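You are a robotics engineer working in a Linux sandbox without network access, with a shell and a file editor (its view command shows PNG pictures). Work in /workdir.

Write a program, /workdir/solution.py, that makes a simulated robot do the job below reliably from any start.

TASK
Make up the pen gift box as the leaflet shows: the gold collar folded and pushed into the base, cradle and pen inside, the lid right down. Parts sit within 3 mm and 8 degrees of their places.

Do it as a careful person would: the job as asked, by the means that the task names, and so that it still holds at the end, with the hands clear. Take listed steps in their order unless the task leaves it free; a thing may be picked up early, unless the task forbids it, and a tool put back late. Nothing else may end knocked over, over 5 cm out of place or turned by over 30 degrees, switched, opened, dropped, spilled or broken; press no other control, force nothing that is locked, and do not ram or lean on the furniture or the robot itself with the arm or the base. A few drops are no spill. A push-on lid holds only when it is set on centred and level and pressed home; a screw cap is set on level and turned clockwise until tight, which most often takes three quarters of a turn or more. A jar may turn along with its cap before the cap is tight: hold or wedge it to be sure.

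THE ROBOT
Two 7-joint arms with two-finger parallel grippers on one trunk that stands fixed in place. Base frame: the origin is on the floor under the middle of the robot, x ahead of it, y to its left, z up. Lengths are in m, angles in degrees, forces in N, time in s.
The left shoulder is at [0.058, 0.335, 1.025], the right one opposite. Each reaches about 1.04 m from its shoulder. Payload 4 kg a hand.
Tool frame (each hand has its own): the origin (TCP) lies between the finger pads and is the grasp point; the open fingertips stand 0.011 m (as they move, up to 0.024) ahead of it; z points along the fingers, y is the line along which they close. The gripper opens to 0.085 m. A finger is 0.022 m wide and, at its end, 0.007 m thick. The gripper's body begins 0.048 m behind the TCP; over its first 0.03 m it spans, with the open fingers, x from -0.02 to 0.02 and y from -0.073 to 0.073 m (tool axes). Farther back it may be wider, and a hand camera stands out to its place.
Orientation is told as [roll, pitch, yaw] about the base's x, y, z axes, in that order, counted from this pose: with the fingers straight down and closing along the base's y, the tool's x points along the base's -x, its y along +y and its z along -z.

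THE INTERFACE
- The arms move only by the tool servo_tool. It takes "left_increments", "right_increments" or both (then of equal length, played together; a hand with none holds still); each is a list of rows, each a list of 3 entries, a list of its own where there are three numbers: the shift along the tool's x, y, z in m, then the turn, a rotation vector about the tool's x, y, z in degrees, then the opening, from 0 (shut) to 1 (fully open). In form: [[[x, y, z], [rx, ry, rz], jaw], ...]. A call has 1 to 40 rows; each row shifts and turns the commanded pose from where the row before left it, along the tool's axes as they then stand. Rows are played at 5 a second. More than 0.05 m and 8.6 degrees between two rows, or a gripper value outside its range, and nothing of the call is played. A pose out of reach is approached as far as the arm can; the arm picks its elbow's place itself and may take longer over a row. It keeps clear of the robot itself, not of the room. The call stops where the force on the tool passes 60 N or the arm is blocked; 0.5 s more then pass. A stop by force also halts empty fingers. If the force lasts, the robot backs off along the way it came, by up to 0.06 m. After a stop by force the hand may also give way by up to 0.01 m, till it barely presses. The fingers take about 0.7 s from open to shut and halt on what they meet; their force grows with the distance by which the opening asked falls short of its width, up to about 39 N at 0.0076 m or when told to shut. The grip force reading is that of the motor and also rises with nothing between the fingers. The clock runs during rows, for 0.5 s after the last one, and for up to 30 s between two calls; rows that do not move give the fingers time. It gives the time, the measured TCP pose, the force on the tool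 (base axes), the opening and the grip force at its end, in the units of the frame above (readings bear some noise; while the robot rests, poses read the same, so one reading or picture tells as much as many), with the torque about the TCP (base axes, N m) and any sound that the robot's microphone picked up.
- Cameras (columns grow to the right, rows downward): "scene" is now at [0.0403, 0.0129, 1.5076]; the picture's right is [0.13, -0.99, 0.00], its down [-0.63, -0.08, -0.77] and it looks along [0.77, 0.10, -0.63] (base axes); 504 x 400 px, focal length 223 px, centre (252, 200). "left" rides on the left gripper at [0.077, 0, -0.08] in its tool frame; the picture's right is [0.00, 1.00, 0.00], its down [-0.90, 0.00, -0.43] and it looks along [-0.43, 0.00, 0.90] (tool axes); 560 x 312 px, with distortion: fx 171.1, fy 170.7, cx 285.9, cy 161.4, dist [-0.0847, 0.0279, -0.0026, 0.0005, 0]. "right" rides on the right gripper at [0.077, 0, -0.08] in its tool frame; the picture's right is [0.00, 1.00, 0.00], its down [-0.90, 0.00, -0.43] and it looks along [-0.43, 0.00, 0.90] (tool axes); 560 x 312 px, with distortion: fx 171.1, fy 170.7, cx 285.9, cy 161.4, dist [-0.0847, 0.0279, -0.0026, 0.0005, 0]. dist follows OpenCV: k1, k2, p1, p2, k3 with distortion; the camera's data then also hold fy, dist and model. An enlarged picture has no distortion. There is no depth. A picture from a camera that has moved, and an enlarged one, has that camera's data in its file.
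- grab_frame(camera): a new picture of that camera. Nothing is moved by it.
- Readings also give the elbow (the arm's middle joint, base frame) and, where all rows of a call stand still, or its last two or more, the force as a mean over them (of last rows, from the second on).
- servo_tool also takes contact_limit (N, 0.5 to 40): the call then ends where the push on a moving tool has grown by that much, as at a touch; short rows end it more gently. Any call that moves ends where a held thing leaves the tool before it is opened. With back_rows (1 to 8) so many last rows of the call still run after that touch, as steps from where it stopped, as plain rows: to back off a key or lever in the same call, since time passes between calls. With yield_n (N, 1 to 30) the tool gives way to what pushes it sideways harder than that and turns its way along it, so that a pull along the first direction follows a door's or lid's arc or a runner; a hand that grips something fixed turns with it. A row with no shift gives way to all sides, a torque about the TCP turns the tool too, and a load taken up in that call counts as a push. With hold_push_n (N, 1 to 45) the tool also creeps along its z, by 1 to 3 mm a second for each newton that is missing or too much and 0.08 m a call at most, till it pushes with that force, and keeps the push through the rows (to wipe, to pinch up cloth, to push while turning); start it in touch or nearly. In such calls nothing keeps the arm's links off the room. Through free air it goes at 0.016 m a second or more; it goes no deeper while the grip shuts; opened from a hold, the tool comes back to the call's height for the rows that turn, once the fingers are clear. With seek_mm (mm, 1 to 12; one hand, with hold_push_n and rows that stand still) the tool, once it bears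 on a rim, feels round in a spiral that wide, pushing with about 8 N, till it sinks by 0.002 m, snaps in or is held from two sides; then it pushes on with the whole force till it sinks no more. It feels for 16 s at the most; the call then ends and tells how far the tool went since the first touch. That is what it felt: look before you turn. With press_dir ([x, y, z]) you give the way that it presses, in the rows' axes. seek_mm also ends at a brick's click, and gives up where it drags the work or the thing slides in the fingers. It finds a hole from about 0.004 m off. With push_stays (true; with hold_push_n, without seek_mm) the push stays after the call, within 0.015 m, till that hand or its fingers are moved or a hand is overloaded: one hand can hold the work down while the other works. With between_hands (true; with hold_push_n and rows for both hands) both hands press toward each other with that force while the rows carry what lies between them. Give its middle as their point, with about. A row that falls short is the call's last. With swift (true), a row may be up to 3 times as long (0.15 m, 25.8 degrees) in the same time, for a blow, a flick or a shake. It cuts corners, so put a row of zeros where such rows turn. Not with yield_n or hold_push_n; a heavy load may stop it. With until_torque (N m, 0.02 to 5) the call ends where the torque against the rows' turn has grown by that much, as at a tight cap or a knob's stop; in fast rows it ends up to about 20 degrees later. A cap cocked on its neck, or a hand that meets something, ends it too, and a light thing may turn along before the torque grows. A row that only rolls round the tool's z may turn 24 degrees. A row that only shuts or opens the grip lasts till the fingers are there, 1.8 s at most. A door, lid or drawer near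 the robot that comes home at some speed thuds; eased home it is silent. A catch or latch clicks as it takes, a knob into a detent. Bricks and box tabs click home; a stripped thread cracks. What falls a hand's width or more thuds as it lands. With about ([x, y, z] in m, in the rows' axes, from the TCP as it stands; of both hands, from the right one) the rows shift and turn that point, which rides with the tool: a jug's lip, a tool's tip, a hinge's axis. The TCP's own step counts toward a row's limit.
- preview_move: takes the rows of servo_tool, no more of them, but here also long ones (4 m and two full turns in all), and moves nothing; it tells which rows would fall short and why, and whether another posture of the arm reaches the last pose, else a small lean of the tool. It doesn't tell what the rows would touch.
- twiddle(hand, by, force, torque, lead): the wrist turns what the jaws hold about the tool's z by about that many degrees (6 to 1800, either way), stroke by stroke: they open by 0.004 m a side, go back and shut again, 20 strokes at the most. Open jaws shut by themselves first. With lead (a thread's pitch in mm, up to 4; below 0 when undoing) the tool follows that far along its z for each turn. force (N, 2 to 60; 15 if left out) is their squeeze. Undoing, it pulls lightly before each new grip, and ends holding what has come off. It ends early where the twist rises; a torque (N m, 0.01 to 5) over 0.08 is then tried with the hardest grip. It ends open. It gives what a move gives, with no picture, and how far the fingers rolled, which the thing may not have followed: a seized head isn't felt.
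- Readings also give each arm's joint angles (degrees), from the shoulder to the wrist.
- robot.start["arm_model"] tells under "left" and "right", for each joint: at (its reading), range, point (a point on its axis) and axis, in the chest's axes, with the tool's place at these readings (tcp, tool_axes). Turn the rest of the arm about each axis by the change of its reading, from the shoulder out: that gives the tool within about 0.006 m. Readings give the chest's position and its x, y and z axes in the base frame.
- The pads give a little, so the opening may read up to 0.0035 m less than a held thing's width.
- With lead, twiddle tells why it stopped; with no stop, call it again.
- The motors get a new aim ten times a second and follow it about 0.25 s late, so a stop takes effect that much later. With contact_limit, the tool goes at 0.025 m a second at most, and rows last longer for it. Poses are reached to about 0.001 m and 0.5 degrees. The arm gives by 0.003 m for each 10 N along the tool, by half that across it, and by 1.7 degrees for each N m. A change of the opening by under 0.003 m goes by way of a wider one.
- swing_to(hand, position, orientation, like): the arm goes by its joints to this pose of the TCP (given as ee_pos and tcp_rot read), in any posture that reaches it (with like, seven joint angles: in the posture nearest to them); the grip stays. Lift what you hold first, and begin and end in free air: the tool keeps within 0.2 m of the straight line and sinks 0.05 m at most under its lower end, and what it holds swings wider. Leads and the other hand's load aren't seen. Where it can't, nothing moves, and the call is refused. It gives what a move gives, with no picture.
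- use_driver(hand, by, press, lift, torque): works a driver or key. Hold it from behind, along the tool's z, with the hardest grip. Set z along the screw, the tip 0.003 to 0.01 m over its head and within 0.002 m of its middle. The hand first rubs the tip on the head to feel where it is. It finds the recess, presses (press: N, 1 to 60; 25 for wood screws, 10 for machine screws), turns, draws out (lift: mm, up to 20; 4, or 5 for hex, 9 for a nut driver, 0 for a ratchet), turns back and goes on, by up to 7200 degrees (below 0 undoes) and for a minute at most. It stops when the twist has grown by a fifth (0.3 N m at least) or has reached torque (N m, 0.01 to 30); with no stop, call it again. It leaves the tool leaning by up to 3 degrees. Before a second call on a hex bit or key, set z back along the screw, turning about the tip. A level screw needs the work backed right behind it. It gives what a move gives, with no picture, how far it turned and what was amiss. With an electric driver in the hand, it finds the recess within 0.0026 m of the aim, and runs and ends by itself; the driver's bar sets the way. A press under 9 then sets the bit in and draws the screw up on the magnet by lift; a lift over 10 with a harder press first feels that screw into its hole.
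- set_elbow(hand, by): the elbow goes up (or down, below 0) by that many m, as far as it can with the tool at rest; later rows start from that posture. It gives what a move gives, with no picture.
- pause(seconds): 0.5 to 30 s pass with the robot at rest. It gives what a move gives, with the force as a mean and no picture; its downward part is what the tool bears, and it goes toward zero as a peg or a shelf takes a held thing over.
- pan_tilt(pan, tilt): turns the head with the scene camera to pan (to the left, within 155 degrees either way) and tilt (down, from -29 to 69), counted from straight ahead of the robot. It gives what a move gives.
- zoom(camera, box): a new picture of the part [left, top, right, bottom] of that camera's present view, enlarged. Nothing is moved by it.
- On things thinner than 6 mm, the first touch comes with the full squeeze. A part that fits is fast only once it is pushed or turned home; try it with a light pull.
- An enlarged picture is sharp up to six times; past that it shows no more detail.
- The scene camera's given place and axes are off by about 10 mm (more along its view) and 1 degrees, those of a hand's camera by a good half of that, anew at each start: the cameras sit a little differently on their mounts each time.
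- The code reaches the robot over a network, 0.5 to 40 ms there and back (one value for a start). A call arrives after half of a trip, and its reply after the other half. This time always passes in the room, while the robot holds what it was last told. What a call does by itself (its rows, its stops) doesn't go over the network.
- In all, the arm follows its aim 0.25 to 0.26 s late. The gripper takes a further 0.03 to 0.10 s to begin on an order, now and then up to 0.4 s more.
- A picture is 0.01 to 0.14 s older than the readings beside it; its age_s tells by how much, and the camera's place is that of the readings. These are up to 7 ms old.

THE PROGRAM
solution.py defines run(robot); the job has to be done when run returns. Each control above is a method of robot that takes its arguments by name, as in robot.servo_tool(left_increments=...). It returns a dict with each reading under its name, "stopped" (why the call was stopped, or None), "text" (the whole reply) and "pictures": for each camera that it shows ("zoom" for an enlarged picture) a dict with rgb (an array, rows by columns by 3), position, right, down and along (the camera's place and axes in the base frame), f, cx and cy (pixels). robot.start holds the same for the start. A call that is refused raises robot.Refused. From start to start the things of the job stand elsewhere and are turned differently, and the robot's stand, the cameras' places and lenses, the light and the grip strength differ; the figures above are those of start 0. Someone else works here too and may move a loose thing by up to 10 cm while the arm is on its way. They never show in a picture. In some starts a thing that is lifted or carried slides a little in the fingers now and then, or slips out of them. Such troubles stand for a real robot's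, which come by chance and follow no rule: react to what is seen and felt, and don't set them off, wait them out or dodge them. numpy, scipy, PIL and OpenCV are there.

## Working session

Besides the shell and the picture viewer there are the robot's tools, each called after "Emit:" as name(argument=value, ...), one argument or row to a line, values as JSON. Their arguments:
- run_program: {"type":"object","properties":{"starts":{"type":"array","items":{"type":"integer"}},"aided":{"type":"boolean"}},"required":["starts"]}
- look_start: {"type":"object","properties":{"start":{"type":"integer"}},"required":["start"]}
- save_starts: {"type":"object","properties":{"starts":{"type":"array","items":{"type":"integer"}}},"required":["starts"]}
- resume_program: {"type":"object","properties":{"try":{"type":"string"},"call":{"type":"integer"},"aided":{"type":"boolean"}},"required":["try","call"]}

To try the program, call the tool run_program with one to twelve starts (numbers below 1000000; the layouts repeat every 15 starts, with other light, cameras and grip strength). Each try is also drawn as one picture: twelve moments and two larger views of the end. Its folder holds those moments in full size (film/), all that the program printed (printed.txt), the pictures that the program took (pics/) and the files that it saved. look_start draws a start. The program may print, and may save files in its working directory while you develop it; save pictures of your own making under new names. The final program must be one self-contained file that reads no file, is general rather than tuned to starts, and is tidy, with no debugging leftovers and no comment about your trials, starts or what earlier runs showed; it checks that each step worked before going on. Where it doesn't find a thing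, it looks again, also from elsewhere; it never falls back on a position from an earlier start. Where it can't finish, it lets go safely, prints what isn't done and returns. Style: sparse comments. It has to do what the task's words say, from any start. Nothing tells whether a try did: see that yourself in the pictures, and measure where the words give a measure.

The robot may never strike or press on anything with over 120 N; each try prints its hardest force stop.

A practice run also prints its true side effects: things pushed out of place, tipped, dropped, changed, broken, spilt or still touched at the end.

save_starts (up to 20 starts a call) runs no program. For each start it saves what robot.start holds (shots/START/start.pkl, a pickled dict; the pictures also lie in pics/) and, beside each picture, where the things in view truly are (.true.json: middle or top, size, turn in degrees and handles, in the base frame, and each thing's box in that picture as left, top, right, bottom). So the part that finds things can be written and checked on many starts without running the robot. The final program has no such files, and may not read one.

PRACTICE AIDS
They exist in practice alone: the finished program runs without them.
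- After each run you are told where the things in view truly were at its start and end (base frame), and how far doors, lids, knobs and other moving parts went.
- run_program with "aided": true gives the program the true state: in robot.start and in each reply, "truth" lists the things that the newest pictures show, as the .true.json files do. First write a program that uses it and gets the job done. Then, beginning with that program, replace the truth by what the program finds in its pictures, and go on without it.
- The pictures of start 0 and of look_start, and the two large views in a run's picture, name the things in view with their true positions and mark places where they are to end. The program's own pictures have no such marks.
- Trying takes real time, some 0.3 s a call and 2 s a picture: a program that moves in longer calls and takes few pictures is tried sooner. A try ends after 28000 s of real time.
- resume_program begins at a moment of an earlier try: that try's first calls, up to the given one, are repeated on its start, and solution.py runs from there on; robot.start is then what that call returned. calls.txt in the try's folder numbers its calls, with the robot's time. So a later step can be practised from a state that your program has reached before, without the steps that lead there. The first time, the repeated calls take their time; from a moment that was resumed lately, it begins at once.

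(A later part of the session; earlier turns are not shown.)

```bash
cd /workdir; ls; wc -l dev/src/*; cat dev/src/10_geom.py dev/src/20_arm.py
```

```text
dev
pics
runs
shots
solution.py
start0
tile.py
   69 dev/src/10_geom.py
  227 dev/src/20_arm.py
  190 dev/src/30_shapes.py
  243 dev/src/40_vision.py
  405 dev/src/50_bench.py
  594 dev/src/60_job.py
   75 dev/src/90_debug.py
 1803 total
"""Makes up the pen gift box: collar folded into the base, cradle and pen inside, lid on."""
from collections import namedtuple
from contextlib import suppress
from itertools import product

import cv2
import numpy as np
from scipy.spatial import ConvexHull
from scipy.spatial.transform import Rotation

X, Y, Z = np.eye(3)
OPEN = 0.085
CAMERA_AT = np.array([0.077, 0.0, -0.08])
CAMERA_AXES = np.array([[0.0, 1.0, 0.0], [-0.902, 0.0, -0.431], [-0.431, 0.0, 0.902]]).T


class Setback(Exception):
    """A step did not work out; the table has to be looked at again."""


def unit(v):
    return np.asarray(v, float) / np.linalg.norm(v)


def cos(degrees):
    return np.cos(np.radians(degrees))


def sin(degrees):
    return np.sin(np.radians(degrees))


def wrap(degrees, period=360):
    return (degrees + period / 2) % period - period / 2


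def heading(degrees):
    return np.array([cos(degrees), sin(degrees), 0.0])


def bearing(v):
    return np.degrees(np.arctan2(v[1], v[0]))


def spin(degrees):
    """Rotation matrix of a rotation vector in degrees."""
    return cv2.Rodrigues(np.radians(np.asarray(degrees, float)))[0]


def turn_of(R):
    return Rotation.from_matrix(R).as_rotvec(degrees=True)


def frame(z, x):
    z = unit(z)
    x = unit(x - z * (z @ x))
    return np.c_[x, np.cross(z, x), z]


def downward(azimuth, tilt=0.0):
    """Tool pointing down, camera toward the azimuth, fingers leaning that way by the tilt."""
    return frame(heading(azimuth) * sin(tilt) - Z * cos(tilt), heading(azimuth))


def fingertip(gap):
    """How far the fingertips stand ahead of the TCP at an opening."""
    return np.interp(gap, [0, 0.02, 0.04, 0.058, 0.072, OPEN], [0.0237, 0.0235, 0.022, 0.0188, 0.015, 0.011])


class Chain:
    """Kinematics of one arm, with the last joint unlimited."""

    def __init__(self, model, chest):
        self.zero = np.radians(model['at'])
        self.low, self.high = np.radians(model['range']).T
        self.low[6], self.high[6] = -np.inf, np.inf
        self.points = np.array(model['point']) + chest
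        self.axes = np.array([unit(a) for a in model['axis']])
        self.tcp, self.tool = np.array(model['tcp']) + chest, np.array(model['tool_axes']).T

    def forward(self, q):
        R, t, points, axes = np.eye(3), np.zeros(3), [], []
        turns = Rotation.from_rotvec(self.axes * (q - self.zero)[:, None]).as_matrix()
        for point, axis, turn in zip(self.points, self.axes, turns):
            points.append(R @ point + t)
            axes.append(R @ axis)
            t, R = t + R @ (point - turn @ point), R @ turn
        return R @ self.tcp + t, R @ self.tool, np.array(points), np.array(axes)

    def inverse(self, p, R, q):
        for _ in range(25):
            at, tool, points, axes = self.forward(q)
            error = np.r_[p - at, 0.3 * np.radians(turn_of(R @ tool.T))]
            if np.linalg.norm(error) < 0.002:
                break
            J = np.r_[np.cross(axes, at - points).T, 0.3 * axes.T]
            for _ in range(2):
                step = J.T @ np.linalg.solve(J @ J.T + 1e-4 * np.eye(6), error)
                J[:, (q + step > self.high) | (q + step < self.low)] = 0
            q = np.clip(q + step * 0.3 / max(0.3, np.abs(step).max()), self.low, self.high)
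        return q


class Arm:
    """One arm. p, R and gap are its commanded position, axes and opening; load is what it holds, in the tool frame."""
    WRIST, REACH, FOLDED = 0.3095, 0.722, 0.27

    def __init__(self, rig, name):
        self.rig, self.name = rig, name
        self.side = 1 if name == 'left' else -1
        self.chain = Chain(rig.now['arm_model'][name], np.array(rig.now['chest position']))
        self.shoulder = self.chain.points[1]
        self.gap, self.load, self.origin = OPEN, None, None
        self.sync()

    def read(self, key):
        return np.array(self.rig.now[f'{self.name}_{key}'], float)

    @property
    def pos(self):
        return self.read('ee_pos')

    @property
    def axes(self):
        return Rotation.from_euler('xyz', self.read('tcp_rot'), degrees=True).as_matrix() @ np.diag([-1.0, 1.0, -1.0])

    @property
    def width(self):
        return float(self.read('width'))

    @property
    def force(self):
        return self.read('ft_force')

    @property
    def carried(self):
        return self.load.carried_by(self.pos, self.axes)

    @property
    def gripping(self):
        return self.width > self.gap + (0.0006 if self.gap == 0 else 0.002)

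    @property
    def astray(self):
        return np.linalg.norm(self.pos - self.p) > 0.01 or np.linalg.norm(turn_of(self.axes @ self.R.T)) > 5

    def carry(self, thing):
        self.load = thing.seen_from(self.pos, self.axes)

    def sync(self):
        self.p, self.R = self.pos, self.axes

    def body(self, whole):
        """Convex parts of the gripper, or of the whole arm, where they now are."""
        p, R = self.pos, self.axes
        parts = [p + points @ R.T for points in gripper_shape(self.width)]
        if whole:
            joints = [self.shoulder, self.read('elbow'), p - self.WRIST * R[:, 2], p - 0.13 * R[:, 2]]
            ball = np.array([0.064 * unit(way) for way in product((-1, 0, 1), repeat=3) if any(way)])
            parts += [np.r_[a + ball, b + ball] for a, b in zip(joints, joints[1:])]
            parts.append(p + block((0.02, 0.105), 0.05, (-0.125, -0.068)) @ R.T)
        return parts

    def spare_reach(self, p, R):
        span = np.linalg.norm(p - self.WRIST * R[:, 2] - self.shoulder)
        return min(self.REACH - span, span - self.FOLDED)

    def within_reach(self, p, R):
        """The position moved level, toward or away from the shoulder, until the arm reaches it."""
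        outward = p - self.WRIST * R[:, 2] - self.shoulder
        level = np.hypot(*outward[:2])
        least, most = (np.sqrt(max(span ** 2 - outward[2] ** 2, 0.01)) for span in (self.FOLDED, self.REACH))
        return p + unit(outward * [1, 1, 0]) * (np.clip(level, least, most) - level)

    def rows(self, poses):
        rows, (p, R) = [], (self.p, self.R)
        for p1, R1, gap in poses:
            rows.append([(R.T @ (p1 - p)).tolist(), turn_of(R.T @ R1).tolist(), float(np.clip(gap / OPEN, 0, 1))])
            p, R = p1, R1
        return rows

    def line(self, p=None, R=None, gap=None, step=0.04, rows=1):
        """Poses along a straight move from the commanded pose."""
        shift = np.zeros(3) if p is None else p - self.p
        turn = np.zeros(3) if R is None else turn_of(R @ self.R.T)
        widen = 0.0 if gap is None else gap - self.gap
        n = int(np.ceil(max(rows, np.linalg.norm(shift) / step - 1e-6, np.linalg.norm(turn) / 8)))
        return [(self.p + shift * t, spin(turn * t) @ self.R, self.gap + widen * t) for t in np.arange(1, n + 1) / n]

    def move(self, p=None, R=None, gap=None, step=0.04, rows=1):
        self.rig.play({self: self.line(p, R, gap, step, rows)})

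    def lower(self, p, force, beyond=0.0):
        """Goes down to p and a way beyond, until it pushes with the force; gives how far over p it ends."""
        free, end = self.force[2], p - Z * beyond
        if self.rig.play({self: self.line(end, step=0.003 if force < 5 else 0.002)}, contact_limit=force):
            while self.p[2] > end[2] + 1e-6 and self.force[2] - free < force:
                self.move(np.r_[p[:2], max(end[2], self.p[2] - 0.002)])
        return self.pos[2] - p[2]

    def settle(self, tolerance=0.0006, tries=3):
        """Makes up for the arm's own error at the commanded pose."""
        p, R = self.p, self.R
        for _ in range(tries):
            if np.linalg.norm(self.pos - p) < tolerance and np.linalg.norm(turn_of(self.axes @ R.T)) < 0.35:
                break
            self.sync()
            self.move(p, R, rows=2)

    def sweep(self, p, R):
        """Poses to p, R that turn about the vertical the way round that the wrist allows."""
        x, y, z, w = Rotation.from_matrix(R @ self.R.T).as_quat()
        yaw = wrap(2 * np.degrees(np.arctan2(z, w)))
        lean = turn_of(spin(-yaw * Z) @ R @ self.R.T)

        def pose(t, yaw):
            axes = spin(yaw * t * Z) @ spin(lean * t) @ self.R
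            return self.within_reach(self.p + (p - self.p) * t, axes), axes, self.gap

        def wrist_strain(yaw):
            q, worst = np.radians(self.read('joint angles')), 0.0
            for t in np.linspace(0, 1, 3 + int(abs(yaw) / 30))[1:]:
                q = self.chain.inverse(*pose(t, yaw)[:2], q)
                worst = max(worst, abs(np.degrees(q[6])))
            return worst

        if wrist_strain(yaw) > 172:
            yaw = min(yaw, yaw - np.copysign(360, yaw), key=wrist_strain)
        n = int(max(np.linalg.norm(p - self.p) / 0.035, np.hypot(yaw, np.linalg.norm(lean)) / 8)) + 1
        return [pose(t, yaw) for t in np.arange(1, n + 1) / n]

    def travel(self, p, R, gap=None):
        self.gap = self.gap if gap is None else gap
        poses = self.sweep(p, R)
        self.rig.play({self: poses + poses[-1:]})

    def raise_elbow(self, height):
        if self.read('elbow')[2] < height - 0.02:
            self.rig.call('set_elbow', hand=self.name, by=float(height - self.read('elbow')[2]))

    def unwind(self, posture):
        """Brings the joints back toward a posture that leaves them room, with the tool where it is."""
        if np.abs(self.read('joint angles') - posture).max() > 20:
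            with suppress(Setback):
                self.rig.call('swing_to', hand=self.name, position=self.pos.tolist(), orientation=self.read('tcp_rot').tolist(), like=posture)
            self.sync()


class Rig:
    """The robot with its latest readings."""

    def __init__(self, robot):
        self.robot, self.now, self.still = robot, dict(robot.start), True
        self.left, self.right = self.arms = Arm(self, 'left'), Arm(self, 'right')

    def call(self, tool, **arguments):
        try:
            reply = getattr(self.robot, tool)(**arguments)
        except self.robot.Refused as refusal:
            raise Setback(f'{tool} was refused: {refusal}')
        self.now.update(reply)
        self.still = tool in ('pause', 'zoom', 'grab_frame')
        return reply

    def rest(self):
        if not self.still:
            self.call('pause', seconds=0.5)

    def other(self, arm):
        return self.right if arm is self.left else self.left

    def play(self, ways, **options):
        """Plays equally long lists of poses, one for each arm. True if an asked-for touch ended it."""
        repeats = 0
        while all(ways.values()):
            rows = {f'{arm.name}_increments': arm.rows(way[:40]) for arm, way in ways.items()}
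            reply = self.call('servo_tool', **rows, **options)
            for arm, way in ways.items():
                arm.p, arm.R, arm.gap = way[:40][-1]
            why = reply['stopped'] or next((key for key in reply if 'out of reach' in key and any(arm.astray for arm in ways)), None)
            if not why:
                ways = {arm: way[40:] for arm, way in ways.items()}
                continue
            for arm in ways:
                arm.sync()
            if 'as much as was asked' in why:
                return True
            repeats += 1
            if 'left the tool' not in why or any(arm.load for arm in ways) or repeats > 2:
                raise Setback(why)
            arm, way = next(iter(ways.items()))
            near = int(np.argmin([np.linalg.norm(p - arm.p) + 0.003 * np.linalg.norm(turn_of(R @ arm.R.T)) for p, R, _ in way]))
            ways = {arm: way[near:] for arm, way in ways.items()}
        return False
```

```bash
cd /workdir; cat dev/src/30_shapes.py dev/src/50_bench.py
```

```text
# Shapes are lists of convex parts (colour, corner points): x along the length, z up from the underside.
LENGTH, WIDTH, BASE_HEIGHT, LID_HEIGHT, BOARD = 0.172, 0.058, 0.024, 0.020, 0.0025
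CARD, FLAP, HINGE_X, HINGE_Y, BLOCK_HEIGHT = 0.0015, 0.033, 0.0822, 0.0252, 0.012
CRADLE_LENGTH, CRADLE_WIDTH, CRADLE_HEIGHT, RIDGE, RIDGE_HEIGHT = 0.161, 0.047, 0.022, 0.018, 0.019
PEN_LENGTH, PEN_WIDTH = 0.1364, 0.012
FLOOR = 0.003
RIM = FLOOR + CARD / 2 + FLAP
SEATS = {'collar': BASE_HEIGHT, 'cradle': FLOOR + CARD, 'pen': 0.0205, 'lid': BASE_HEIGHT}
FLAP_WAYS = [Y, -Y, X, -X]


def block(x, y, z):
    """Corners of a block; each size is a range, or one length centred on zero."""
    return np.array(list(product(*[s if isinstance(s, tuple) else (-s / 2, s / 2) for s in (x, y, z)])))


def flap_frame(k, bend):
    """Middle of a flap's crease, and its axes: outward over the flap, along the crease, its inner face."""
    out = FLAP_WAYS[k]
    axes = frame(Z * cos(bend) - out * sin(bend), out * cos(bend) + Z * sin(bend))
    return out * (HINGE_Y if k < 2 else HINGE_X) + Z * CARD / 2, axes


def collar_shape(bends):
    parts = [('card', block(2 * HINGE_X, 2 * HINGE_Y, (0, CARD)))]
    for k, bend in enumerate(bends):
        half, cut = (HINGE_X if k < 2 else HINGE_Y) - 0.0012, 0.003
        corners = [(0, half), (FLAP - cut, half), (FLAP, half - cut)]
        points = np.array([[a, b * s, c * CARD / 2] for a, b in corners for s in (1, -1) for c in (1, -1)])
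        crease, axes = flap_frame(k, bend)
        parts.append(('card', crease + points @ axes.T))
    return parts


def base_shape(_):
    parts = [('green', block(LENGTH, WIDTH, (0, BOARD)))]
    for s in (1, -1):
        parts.append(('green', block(LENGTH, (s * (WIDTH / 2 - BOARD), s * WIDTH / 2), (0, BASE_HEIGHT))))
        parts.append(('green', block((s * (LENGTH / 2 - BOARD), s * LENGTH / 2), WIDTH, (0, BASE_HEIGHT))))
    return parts


def box_shape(form):
    """The base with the collar in it; the form holds the four bends and how far the two long walls stand proud."""
    proud = [form[4:].mean(), *form[4:], form[4:].mean(), form[4:].mean()]
    return base_shape(()) + [(colour, points + Z * (FLOOR + lift)) for (colour, points), lift in zip(collar_shape(form[:4]), proud)]


def closed_shape(form):
    """The box with its lid on; the form holds how far the lid stands proud."""
    return [('lid', block(LENGTH, WIDTH, (0, BASE_HEIGHT + LID_HEIGHT + form[0])))]


def lid_shape(_):
    return [('lid', block(LENGTH, WIDTH, (0, LID_HEIGHT)))]


def cradle_shape(_):
    ends = [('black', block((s * 0.071, s * 0.076), RIDGE, (0, CRADLE_HEIGHT))) for s in (1, -1)]
    return [('black', block(CRADLE_LENGTH, CRADLE_WIDTH, (0, 0.002))), ('black', block(0.152, RIDGE, (0, RIDGE_HEIGHT)))] + ends


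def pen_shape(form):
    """The form holds how much thicker the pen looks, which depends on what lies behind it."""
    rings = np.array([(PEN_LENGTH / 2, 0.003), (0.0625, 0.0045), (0.055, 0.0053), (0.04, 0.0058)]) + [0, form[0]]
    return [('pen', np.array([[s * x, r * cos(a), PEN_WIDTH / 2 + r * sin(a)]
                              for x, r in rings for s in (1, -1) for a in range(0, 360, 30)]))]


def rest_shape(_):
    posts = [('wood', block((s * 0.032, s * 0.042), 0.028, (0, 0.01))) for s in (1, -1)]
    return [('wood', block(0.09, 0.04, (0, 0.004)))] + posts


def support_shape(_):
    return [('wood', block(0.14, 0.04, (0, BLOCK_HEIGHT)))]


def gripper_shape(gap):
    """The gripper in its tool frame, a little oversized."""
    inner, tip = gap / 2 - 0.001, fingertip(gap) + 0.0015
    parts = [block(0.07, 0.09, (-0.085, -0.068)), block(0.04, 0.05, (-0.07, -0.047))]
    for s in (1, -1):
        parts.append(block(0.025, (s * inner, s * (inner + 0.0095)), (tip - 0.042, tip)))
        parts.append(block(0.02, (s * inner, s * (inner + 0.016)), (tip - 0.044, tip - 0.006)))
        parts.append(np.r_[block(0.032, (s * inner, s * (inner + 0.017)), (tip - 0.05, tip - 0.039)),
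                           block(0.032, (s * inner, s * (inner + 0.033)), (tip - 0.056, tip - 0.046)),
                           block(0.042, (s * 0.008, s * (0.068 + gap / 12)), (-0.085, -0.075))])
    return parts


def finger_points(gap):
    """Points on the fingers, in the tool frame, that may meet things beside the one they grip."""
    profile = [(0.011, 0, 0), (0.011, 0.007, 0), (0.008, 0.014, 0.006), (0.008, 0.014, 0.022), (0.015, 0.017, 0.041), (0.015, 0.031, 0.048)]
    return np.array([[x * a, s * (gap / 2 + y), fingertip(gap) - back] for x, y, back in profile for a in (-1, 0, 1) for s in (1, -1)])


# grip: the width between the fingers; low: the fingertips' height over the underside; play: that of the form.
Kind = namedtuple('Kind', 'shape colours length width height grip low form play', defaults=(0, 0, (), ()))
KINDS = {
    'collar': Kind(collar_shape, ['gold'], 0.18, 0.11, CARD, 0.047, 0, [0] * 4, [3] * 4),
    'base': Kind(base_shape, ['green'], LENGTH, WIDTH, BASE_HEIGHT, WIDTH, 0.005),
    'box': Kind(box_shape, ['green', 'gold', 'black', 'red'], LENGTH, WIDTH, RIM, WIDTH, 0.005, [88.3] * 4 + [0] * 2, [0.8] * 4 + [0.0007] * 2),
    'closed': Kind(closed_shape, ['lid', 'gold'], LENGTH, WIDTH, BASE_HEIGHT + LID_HEIGHT, WIDTH, 0.005, [0], [0.004]),
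    'lid': Kind(lid_shape, ['lid'], LENGTH, WIDTH, LID_HEIGHT, WIDTH, 0.004),
    'cradle': Kind(cradle_shape, ['black'], CRADLE_LENGTH, CRADLE_WIDTH, CRADLE_HEIGHT, RIDGE, 0.008),
    'pen': Kind(pen_shape, ['red'], PEN_LENGTH, PEN_WIDTH, PEN_WIDTH, PEN_WIDTH, -0.0005, [0], [0.0005]),
    'rest': Kind(rest_shape, ['wood'], 0.09, 0.04, 0.008),
    'support': Kind(support_shape, ['wood'], 0.14, 0.04, BLOCK_HEIGHT),
}


class Thing:
    """A kind of thing at a pose. form holds the shape's own figures, such as the collar's bends."""

    def __init__(self, name, p, R, form=None):
        self.name, self.kind, self.p, self.R = name, KINDS[name], np.array(p, float), R
        self.form = np.array(self.kind.form if form is None else form, float)

    @property
    def yaw(self):
        return bearing(self.R[:, 0])

    @property
    def lean(self):
        return np.degrees(np.arccos(min(self.R[2, 2], 1.0)))

    def at(self, local):
        return self.p + np.asarray(local, float) @ self.R.T

    def parts(self):
        return [(colour, self.at(points)) for colour, points in self.kind.shape(self.form)]

    def points(self):
        return np.vstack([points for _, points in self.parts()])

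    def spread(self, share=1.0):
        """Points all over the underside, or over a middle share of its length."""
        return self.at([[x * self.kind.length / 2, y * self.kind.width / 2, 0] for x in np.linspace(-share, share, 11) for y in (-1, 0, 1)])

    def placed(self, p, R):
        return Thing(self.name, p, R, self.form)

    def nudged(self, by):
        """Shifted and turned along its own axes, and with its form changed by any further figures."""
        by = np.r_[by, np.zeros(6 + len(self.form))]
        return Thing(self.name, self.at(by[:3]), self.R @ spin(by[3:6]), self.form + by[6:6 + len(self.form)])

    def flap(self, k, bend=None):
        crease, axes = flap_frame(k, self.form[k] if bend is None else bend)
        return self.at(crease), self.R @ axes

    def facing(self, way):
        """The same thing, described with its x axis toward the way."""
        if self.R[:, 0] @ way >= 0:
            return self
        form = self.form.reshape(-1, 2)[:, ::-1].ravel() if len(self.form) > 1 else self.form
        return Thing(self.name, self.p, self.R @ spin(180 * Z), form)

    def seen_from(self, p, R):
        return self.placed(R.T @ (self.p - p), R.T @ self.R)

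    def carried_by(self, p, R):
        return self.placed(p + R @ self.p, R @ self.R)

    def squeezed(self, p, R):
        """The thing in the tool frame once the fingers at p, R have centred and squared it."""
        load, pads = self.seen_from(p, R), Z * (fingertip(self.kind.grip) - 0.008)
        y = Y * np.sign(load.R[1, 1])
        x = unit(load.R[:, 0] * [1, 0, 1])
        axes = np.c_[x, y, np.cross(x, y)]
        return self.placed(pads - axes @ ((pads - load.p) @ load.R * [1, 0, 1]), axes)

    def hand_for(self, goal):
        """The tool pose that brings this thing, given in the tool frame, to the goal."""
        R = goal.R @ self.R.T
        return goal.p - R @ self.p, R

    def covers(self, point, margin=0.0):
        return all(np.abs((point - self.p) @ self.R)[:2] < np.array([self.kind.length, self.kind.width]) / 2 + margin)

    def clearance(self, points):
        """How far the nearest of the points stays beside or over the thing."""
        local = (points - self.p) @ self.R
        solids = [corners for _, corners in self.kind.shape(self.form)]
        if self.name in ('base', 'box'):
            solids = [np.vstack(solids)]
        return min(np.c_[local - corners.max(0), (corners.min(0) - local)[:, :2]].max(1).min() for corners in solids)


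Grip = namedtuple('Grip', 'cost arm p R gap blocker')


class Bench:
    """Looking at the table, and picking things up and putting them down on it."""
    MIDDLE, HALF, CELL = np.array([0.72, 0.0]), (0.3, 0.6), 0.003
    CARRY = 0.06

    def __init__(self, robot):
        self.rig = Rig(robot)
        self.arms = self.rig.arms
        self.cameras = {name: Camera(name) for name in ('scene', 'left', 'right')}
        self.lenses = dict(robot.start['pictures'])
        self.table = 0.74
        self.things, self.leads, self.packed = {}, {}, []
        self.box, self.bends = 'base', np.zeros(4)
        self.overview = self.top = self.bare = None

    def picture(self, name, points=None, margin=0.025):
        """A view from a camera, enlarged to the points."""
        lens = self.lenses[name]
        self.rig.rest()
        size = np.array(lens['rgb'].shape[1::-1])
        middle, half = size / 2, size / 2
        if points is not None:
            if name == 'scene':
                origin, axes = np.array(lens['position']), np.array([lens['right'], lens['down'], lens['along']]).T
            else:
                arm = getattr(self.rig, name)
                origin, axes = arm.pos + arm.axes @ CAMERA_AT, arm.axes @ CAMERA_AXES
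            local = (points - origin) @ axes
            depth = np.maximum(local[:, 2:], 0.02)
            pixels, pad = local[:, :2] / depth * lens['f'] + [lens['cx'], lens['cy']], margin * lens['f'] / depth
            low, high = np.maximum((pixels - pad).min(0), 0), np.minimum((pixels + pad).max(0), size)
            half = half * np.clip(((high - low) / size).max(), 1 / 6, 1)
            middle = np.clip((low + high) / 2, half, size - half)
        reply = self.rig.call('zoom', camera=name, box=[int(round(v)) for v in (*(middle - half), *(middle + half))])
        about = solids('robot', [('robot', part) for arm in self.arms for part in arm.body(arm.name != name)])
        for thing in [*self.things.values(), *[arm.carried for arm in self.arms if arm.load]]:
            about += solids(thing.name, thing.parts())
        return View(self.cameras[name], reply['pictures']['zoom'], about)

    def rise(self, arm, height):
        if arm.p[2] < self.table + height - 0.01:
            arm.move(arm.within_reach(np.r_[arm.p[:2], self.table + height], arm.R), step=0.02)

    def park(self, arm):
        spot = np.array([0.45, 0.5 * arm.side, self.table + 0.26])
        if not arm.load and np.linalg.norm(arm.p - spot) > 0.02:
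            self.rise(arm, 0.12)
            arm.travel(spot, downward(0), OPEN)
            arm.unwind([-20, 18, 0, 93, 0, 69, 25])

    def look_from(self, arm, target, swing=0, tilt=14, distance=0.2):
        """Brings a hand's camera to face the target over the fingers."""
        R = downward(bearing(target - arm.shoulder) + swing * arm.side, tilt)
        self.rise(arm, 0.1)
        arm.travel(target - R @ (distance * np.array([-sin(14), 0, cos(14)]) + CAMERA_AT), R, OPEN)

    def grid(self, z):
        return level_grid([*self.MIDDLE, z], self.HALF, self.CELL)

    def survey(self, *names):
        """Parks the hands, maps the table top with the scene camera and notes where the things lie."""
        for arm in self.arms:
            self.park(arm)
        if self.overview is None:
            self.rig.call('pan_tilt', pan=0, tilt=49)
            self.lenses['scene'] = self.rig.call('grab_frame', camera='scene')['pictures']['scene']
        view = self.overview = self.picture('scene', np.array([[x, y, self.table] for x in (0.52, 1.0) for y in (-0.5, 0.5)]))
        pixels = view.project(self.grid(self.table))
        bare = (view.sample(view.maps['table'], pixels) > 0.5) & view.shows(pixels)
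        self.bare = cv2.morphologyEx(bare.astype(np.uint8), cv2.MORPH_CLOSE, np.ones((2, 2)))
        outlines, _ = cv2.findContours(self.bare, cv2.RETR_EXTERNAL, cv2.CHAIN_APPROX_SIMPLE)
        self.top = cv2.fillConvexPoly(np.zeros_like(self.bare), cv2.convexHull(max(outlines, key=cv2.contourArea)), 1)
        for name in set(names) & set(self.things):
            known = self.things[name]
            seen = fit([view], known, [0.006, 0.006, 0, 0, 0, 3])
            if seen.match < 0.6 or np.linalg.norm(seen.p - known.p) > 0.012:
                self.lose(name, known.p)
                view.about = view.others(name)
        for name in names:
            thing = name not in self.things and self.detect(name, view)
            if thing:
                self.things[name] = thing
                view.about += solids(name, thing.parts())

    def lose(self, name, place):
        self.things.pop(name, None)
        self.leads[name] = place

    def last_place(self, name):
        return self.things[name].p if name in self.things else self.leads.get(name)

    def cells(self, points):
        cells = np.rint((points[..., :2] - self.MIDDLE + self.HALF) / self.CELL).astype(int)
        cells = np.clip(cells, 0, np.array(self.top.shape) - 1)
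        return cells[..., 0], cells[..., 1]

    def lying(self, name, p, yaw, height=0.0):
        return Thing(name, [*p[:2], self.table + height], spin(yaw * Z), self.bends if name == 'collar' else None)

    def on_box(self, name, p):
        return name in SEATS and self.box in self.things and self.things[self.box].covers(p, 0.005)

    def refine(self, views, guess, reach=0.012):
        """Fits a thing near the guess: lying level, unless the hands' cameras show that it leans on something."""
        name, form = guess.name, np.array(guess.kind.play)
        z, roll, pitch = {'pen': (0.003, 0, 3), 'collar': (0.007, 1, 1)}.get(name, (0.0004, 0, 0))
        close, boxed = views[-1].camera.name != 'scene', self.on_box(name, guess.p)
        level = guess if z > 0.001 or boxed else Thing(name, [*guess.p[:2], self.table], spin(guess.yaw * Z), guess.form)
        found = fit(views, level, [0.01, 0.01, z, roll, pitch, 8, *form], reach)
        if close and min(found.matches) < 0.75 and len(form):
            found = best_of([found, fit(views, level, [0.01, 0.01, z, roll, pitch, 8, *4 * form], reach)])
< truncated lines 305-332 >
...m.shoulder))

    def find(self, name):
        """A thing as last seen; if it is missing, the hands' cameras look for it in the likely places and then all over."""
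        if name not in self.things:
            places = [p for p, _ in self.spots(name, self.overview, count=2)] + [(x, y) for x in (0.62, 0.82) for y in (0.3, 0.0, -0.3)]
            for place in [self.leads[name]] + places if name in self.leads else places:
                target = np.r_[place[:2], self.table]
                arm = self.nearest(target)
                self.park(self.rig.other(arm))
                self.look_from(arm, target, 0, 25, 0.26)
                thing = self.detect(name, self.picture(arm.name), target)
                if thing:
                    self.things[name] = thing
                    break
            else:
                raise Setback(f'the {name} is nowhere to be seen')
        return self.things[name]

    def sight(self, name, arm, earlier=()):
        """Measures a thing with a hand's camera; gives the views that agree on it, or none if it has moved."""
        guess = self.things[name]
        views = [*earlier, self.picture(arm.name, guess.points())]
        thing = self.refine(views, guess)
        if min(*thing.matches, thing.match) < 0.6:
            views, thing = [], self.detect(name, self.picture(arm.name), guess.p)
        if thing is None:
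            self.lose(name, guess.p)
            raise Setback(f'the {name} is not where it was')
        self.things[name] = thing
        return views if np.linalg.norm((thing.p - guess.p)[:2]) < (0.005 if earlier else 0.025) else []

    def sight_neighbours(self, name, arm):
        near = [thing for other, thing in self.things.items()
                if other not in (name, 'support', self.box, *self.packed) and thing.clearance(self.things[name].spread()) < 0.035]
        view = near and self.picture(arm.name)
        for thing in near:
            seen = self.refine([view], thing)
            if seen.match > 0.6:
                self.things[thing.name] = seen

    def aim_scene(self, thing, view=None):
        """Brings the scene camera's picture into line with a thing that a hand's camera has measured."""
        scene = self.cameras['scene']
        seen = fit([view or self.picture('scene', thing.points(), 0.04)], thing, [0], 0.015, [scene])
        DBG.say('aim', seen.match, (seen.offsets[0] - scene.offset) * ([1e3] * 3 + [1] * 3))  #DBG
        if seen.match > 0.5:
            scene.offset = seen.offsets[0]

    def calibrate(self):
        """Works out how the cameras sit, and the table's height, from views of the flat collar."""
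        for camera in self.cameras.values():
            camera.offset = np.zeros(6)
        self.things = {}
        self.survey()
        spots = self.spots('collar', self.overview, count=1)
        collar = self.lying('collar', *spots[0], BLOCK_HEIGHT) if spots else self.find('collar')
        from_scene, views, places = collar.p, [], []
        for arm in self.arms:
            for swing, tilt, distance in [(0, 10, 0.28), (70, 30, 0.21), (0, 20, 0.2), (-70, 30, 0.21), (-20, 5, 0.2)]:
                self.look_from(arm, collar.p, swing, tilt, distance)
                views.append(self.picture(arm.name, collar.points(), 0.03 if swing or tilt > 10 else 0.08))
                spots = self.spots('collar', views[-1], collar.p, 1)
                if not spots:
                    raise Setback('the collar is not in view')
                places.append(spots[0][0])
                collar = self.lying('collar', np.median(places, 0), spots[0][1] if len(places) == 1 else collar.yaw, BLOCK_HEIGHT)
            self.park(arm)
        hands = [self.cameras[arm.name] for arm in self.arms]
        collar = fit(views, collar, [0.02, 0.02, 0.02, 0, 0, 8], 0.028, hands)
        DBG.fit('calibration', views[:1], collar)  #DBG
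        if min(collar.matches) < 0.8:
            raise Setback('the views of the collar do not agree')
        for camera, offset in zip(hands, collar.offsets):
            camera.offset = offset
        self.cameras['scene'].offset[:3] = self.overview.axes.T @ (collar.p - from_scene)
        self.aim_scene(collar, self.overview)
        self.table = collar.p[2] - BLOCK_HEIGHT
        self.things['support'] = Thing('support', collar.p - Z * BLOCK_HEIGHT, collar.R)
        DBG.say('table', self.table, *[c.offset * ([1e3] * 3 + [1] * 3) for c in hands])  #DBG

    def crowding(self, points, *ignored):
        """How deep the points reach into the room around other things, and the thing that is most in the way."""
        depths = {name: np.clip(0.003 - thing.clearance(points + Z * 0.0025), 0, 0.015)
                  for name, thing in self.things.items() if name not in (*ignored, *self.packed)}
        worst = max(depths, key=depths.get, default=None)
        return sum(depths.values()), worst if worst and depths[worst] > 0.0025 else None

    def grip_pose(self, thing, azimuth, tilt, shift):
        kind = thing.kind
        R = thing.R @ downward(azimuth, tilt)
        tip = thing.at([shift, 0, kind.low + 0.011 * sin(tilt)]) + (R[:, 2] - thing.R[:, 2] * (R[:, 2] @ thing.R[:, 2])) * 0.006
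        lowest = tip[2] - 0.011 * abs(R[2, 0])
        return tip - R[:, 2] * fingertip(kind.grip) + Z * max(0.0, self.table + 0.0005 - lowest), R

    def plan_grip(self, thing, arms, goal):
        """The easiest grip across the thing from which the arm also reaches the goal, or None."""
        kind, options = thing.kind, []
        tilts, shifts = ((4, 12, 20, 30), (0.012, 0.026, 0.04)) if thing.name == 'pen' else ((15, 25, 35, 42), (0.012, 0.026))
        boxed = thing.name != 'lid' and self.on_box(thing.name, thing.p)
        skews, slacks = ((0,), (min(0.007, 0.0213 - kind.grip),)) if boxed else ((0, 12, -12, 23, -23), (0.014, 0.007))
        for arm, flip, tilt, skew, shift in product(arms, (0, 180), tilts, skews, (0, *shifts, *np.negative(shifts))):
            p, R = self.grip_pose(thing, flip + skew, tilt, shift)
            spare = min(arm.spare_reach(p, R), arm.spare_reach(p + Z * 0.05, R))
            swing = abs(wrap(bearing(R[:, 0]) - bearing(p - arm.shoulder)))
            if spare < 0 or swing > 120:
                continue
            load = thing.squeezed(p, R)
            end, axes = load.hand_for(self.turned_for(arm, load, goal))
            if min(arm.spare_reach(end, axes), arm.spare_reach(end + Z * 0.06, axes)) > 0:
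                cost = tilt / 25 + abs(skew) * (0.04 + 2 * kind.grip) + abs(shift) * 40 + swing / 200 + max(0, 0.015 - spare) * 50
                options += [(cost + 0.012 / slack, arm, p, R, skew, slack, load) for slack in slacks]
        best = None
        for cost, arm, p, R, skew, slack, load in sorted(options, key=lambda option: option[0]):
            if best and cost > best.cost:
                break
            gap = min(OPEN, (kind.grip + 0.024 * abs(sin(skew))) / cos(skew) + slack)
            points = p + np.r_[finger_points(gap), finger_points(kind.grip)] @ R.T
            points = np.r_[points, load.carried_by(p, R).spread()] if skew else points
            depth, blocker = self.crowding(points, thing.name, *[self.box] * self.on_box(thing.name, thing.p))
            if not best or cost + 1200 * depth < best.cost:
                best = Grip(cost + 1200 * depth, arm, p, R, gap, blocker)
        return best

    @staticmethod
    def turned_for(arm, load, goal):
        """The goal the way round in which the hand leans to its own side."""
        lean = goal.R @ (load.R[0] + load.R[2]) * [1, 1, 0]
        return goal if lean @ (goal.p - arm.shoulder - Y * arm.side * 0.3) > 0 else goal.facing(-goal.R[:, 0])

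    def grasp(self, arm, p, R, thing):
        """Goes straight down to the pose and shuts the fingers on the thing."""
        grip, gap = thing.kind.grip, arm.gap
        arm.settle(0.001)
        if arm.lower(p, 2.5) > (0.003 if thing.name == 'pen' else 0.005):
            raise Setback(f'something beside the {thing.name} is under the fingers')
        arm.move(gap=max(0.0, grip - 0.0065), rows=4)
        arm.move(rows=2)
        DBG.say('grasp', arm.name, thing.name, 'width', arm.width, 'force', arm.read('gripper_force'), arm.force, (arm.pos - p) * 1e3)  #DBG
        if not grip - 0.004 < arm.width < grip + 0.003:
            arm.move(gap=gap, rows=4)
            raise Setback(f'the fingers missed the {thing.name}')
        arm.load, arm.origin = thing.squeezed(arm.pos, arm.axes), thing
        for name in [thing.name] + self.packed * (thing.name == self.box):
            self.things.pop(name, None)

    def approach(self, name, goal):
        """Brings a hand over a thing, measures it from two places, and gives the grip for it."""
        thing, arms, views = self.find(name), self.arms, []
        for _ in range(8):
            grip = self.plan_grip(thing, arms, goal) or self.plan_grip(thing, self.arms, goal)
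            if grip is None:
                raise Setback(f'the {name} is out of reach')
            _, arm, p, R, gap, _ = grip
            if [arm] != arms:
                self.park(self.rig.other(arm))
                arms, views = [arm], []
            if len(views) == 2:
                DBG.say('grip', name, grip.cost, 'gap', gap, 'tilt', np.degrees(np.arccos(-R[2, 2])), 'at', (p - thing.p) @ thing.R * 1e3, grip.blocker)  #DBG
                return grip
            aside = R[:, 1] * np.sign(R[:, 1] @ (arm.shoulder - p)) * 0.05
            self.rise(arm, 0.07)
            arm.travel(p + (Z * 0.045 if views else Z * 0.095 + aside), R, gap)
            views = self.sight(name, arm, views)
            thing = self.things[name]
            if len(views) == 1:
                self.sight_neighbours(name, arm)
        raise Setback(f'the {name} does not lie still')

    def take(self, name, grip):
        _, arm, p, R, gap, _ = grip
        arm.travel(p + Z * (KINDS[name].height + 0.006), R, gap)
        self.grasp(arm, p, R, self.things[name])
        arm.move(arm.within_reach(arm.p + Z * self.CARRY, R), step=0.02)
        self.check_load(arm)
        return arm

    def check_load(self, arm, *more_views):
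        """Measures how the thing sits in the fingers."""
        guess = arm.carried
        if abs(arm.width - guess.kind.grip) > 0.0045:
            raise Setback(f'the {guess.name} has slipped out')
        views = [*more_views, self.picture(arm.name, guess.points(), 0.015)]
        roll, form = 0.8 * (guess.name != 'pen'), guess.kind.play
        seen = fit(views, guess, [0.004, 0.0006, 0.002, roll, 2, 0.8, *form], 0.008)
        if seen.match < 0.8:
            tries = [fit(views, guess.nudged([x, 0, 0, 0, pitch]), [0.01, 0.0015, 0.005, 2 * roll, 8, 4, *form], 0.014)
                     for x, pitch in product((0, -0.015, 0.015), (0, -15, 15))]
            loose = best_of(tries)
            seen = loose if loose.match > seen.match + 0.05 else seen
        DBG.fit('held', views, seen)  #DBG
        if seen.match < 0.45:
            raise Setback(f'the {guess.name} does not sit in the fingers')
        arm.carry(seen)

    def let_go(self, arm, widen=0.008):
        way = -arm.R[:, 2] if arm.gap == 0 else Z
        arm.load = None
        arm.move(np.r_[arm.p[:2], max(arm.p[2], arm.pos[2])], gap=min(OPEN, arm.width + widen), rows=3)
        arm.move(rows=1)
        arm.move(arm.within_reach(arm.p + way * 0.06, arm.R), step=0.015)

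    def put_down(self, arm, spot):
        goal = self.turned_for(arm, arm.load, spot)
        p, R = arm.load.hand_for(goal)
        arm.travel(p + Z * self.CARRY, R)
        self.check_load(arm)
        p, R = arm.load.hand_for(goal)
        arm.move(p + Z * 0.03, R, step=0.02)
        if arm.lower(p, 2.5, 0.005) > 0.008:
            arm.move(p + Z * self.CARRY, step=0.02)
            raise Setback(f'something lies where the {spot.name} was to go')
        self.things[spot.name] = arm.carried.placed(goal.p, goal.R)
        self.let_go(arm)

    def put_back(self, arm):
        """Sets the load down by feel: where it came from, or else in a free place."""
        name, origin = arm.load.name, arm.origin

        def pose(spot):
            ways = [arm.load.hand_for(spot.facing(way * spot.R[:, 0])) for way in (1, -1)]
            return min(ways, key=lambda way: np.linalg.norm(turn_of(way[1] @ arm.R.T)) + 360 * (arm.spare_reach(way[0] + Z * 0.03, way[1]) < 0))

        def reach(spot):
            return arm.spare_reach(*pose(spot)) - 0.005

        usable = reach(origin) > 0 and origin.lean < 5 and not self.crowding(origin.spread(), 'support', 'rest')[1]
        p, R = pose(origin if usable else self.free_spot(name, lambda spot: (reach(spot), 0)))
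        arm.move(arm.within_reach(arm.p + Z * max(0.0, self.table + self.CARRY - arm.carried.p[2]), arm.R), step=0.02)
        arm.travel(p + Z * self.CARRY, R)
        arm.lower(p, 2.5, 0.005)
        self.things[name] = arm.carried
        self.let_go(arm, 0.016 if arm.gap == 0 else 0.007)

    def free_spot(self, name, spare_reach):
        """The roomiest place for a thing near the middle of the table, within the reach asked for."""
        bare, view = self.bare.copy(), self.overview
        if name in self.things:
            own = np.zeros(view.rgb.shape[:2], np.uint8)
            cv2.fillConvexPoly(own, cv2.convexHull(view.project(self.things[name].points()).astype(np.int32)), 1)
            bare |= view.sample(cv2.dilate(own, np.ones((7, 7))), view.project(self.grid(self.table)))
        room = cv2.distanceTransform(bare & cv2.erode(self.top, np.ones((13, 13))), cv2.DIST_L2, 3) * self.CELL
        jaws = np.array([[x, s * (KINDS[name].grip / 2 + 0.011), 0] for x in (-0.012, 0.012) for s in (1, -1)])
        rim = np.r_[Thing(name, np.zeros(3), np.eye(3)).spread(), jaws]
        options = []
        for x, y, yaw in product(np.arange(0.52, 0.8, 0.009), np.arange(-0.3, 0.31, 0.015), (90, 75, 105, 60, 120)):
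            clear = room[self.cells(rim @ spin(yaw * Z).T + [x, y, 0])].min()
            if clear > 0:
                options.append((min(clear, 0.025) - 0.03 * np.hypot(x - 0.6, y) - abs(yaw - 90) * 5e-5, x, y, yaw))
        best, loose = None, [thing for other, thing in self.things.items() if other in SEATS and other not in (name, *self.packed)]
        for score, x, y, yaw in sorted(options, reverse=True):
            if best and score < best[0]:
                break
            spot = self.lying(name, [x, y], yaw)
            needed, wished = spare_reach(spot)
            score += 0.3 * np.clip(wished, -0.025, 0) - 0.3 * sum(max(0, 0.028 - spot.clearance(thing.spread(0.4))) for thing in loose)
            if needed > 0 and (not best or score > best[0]) and not self.crowding(spot.spread(), name)[1]:
                best = score, spot
        if not best:
            raise Setback(f'there is no room for the {name}')
        DBG.say('spot', name, best[1].p * 1e3, best[1].yaw, 'score', best[0])  #DBG
        return best[1]
```

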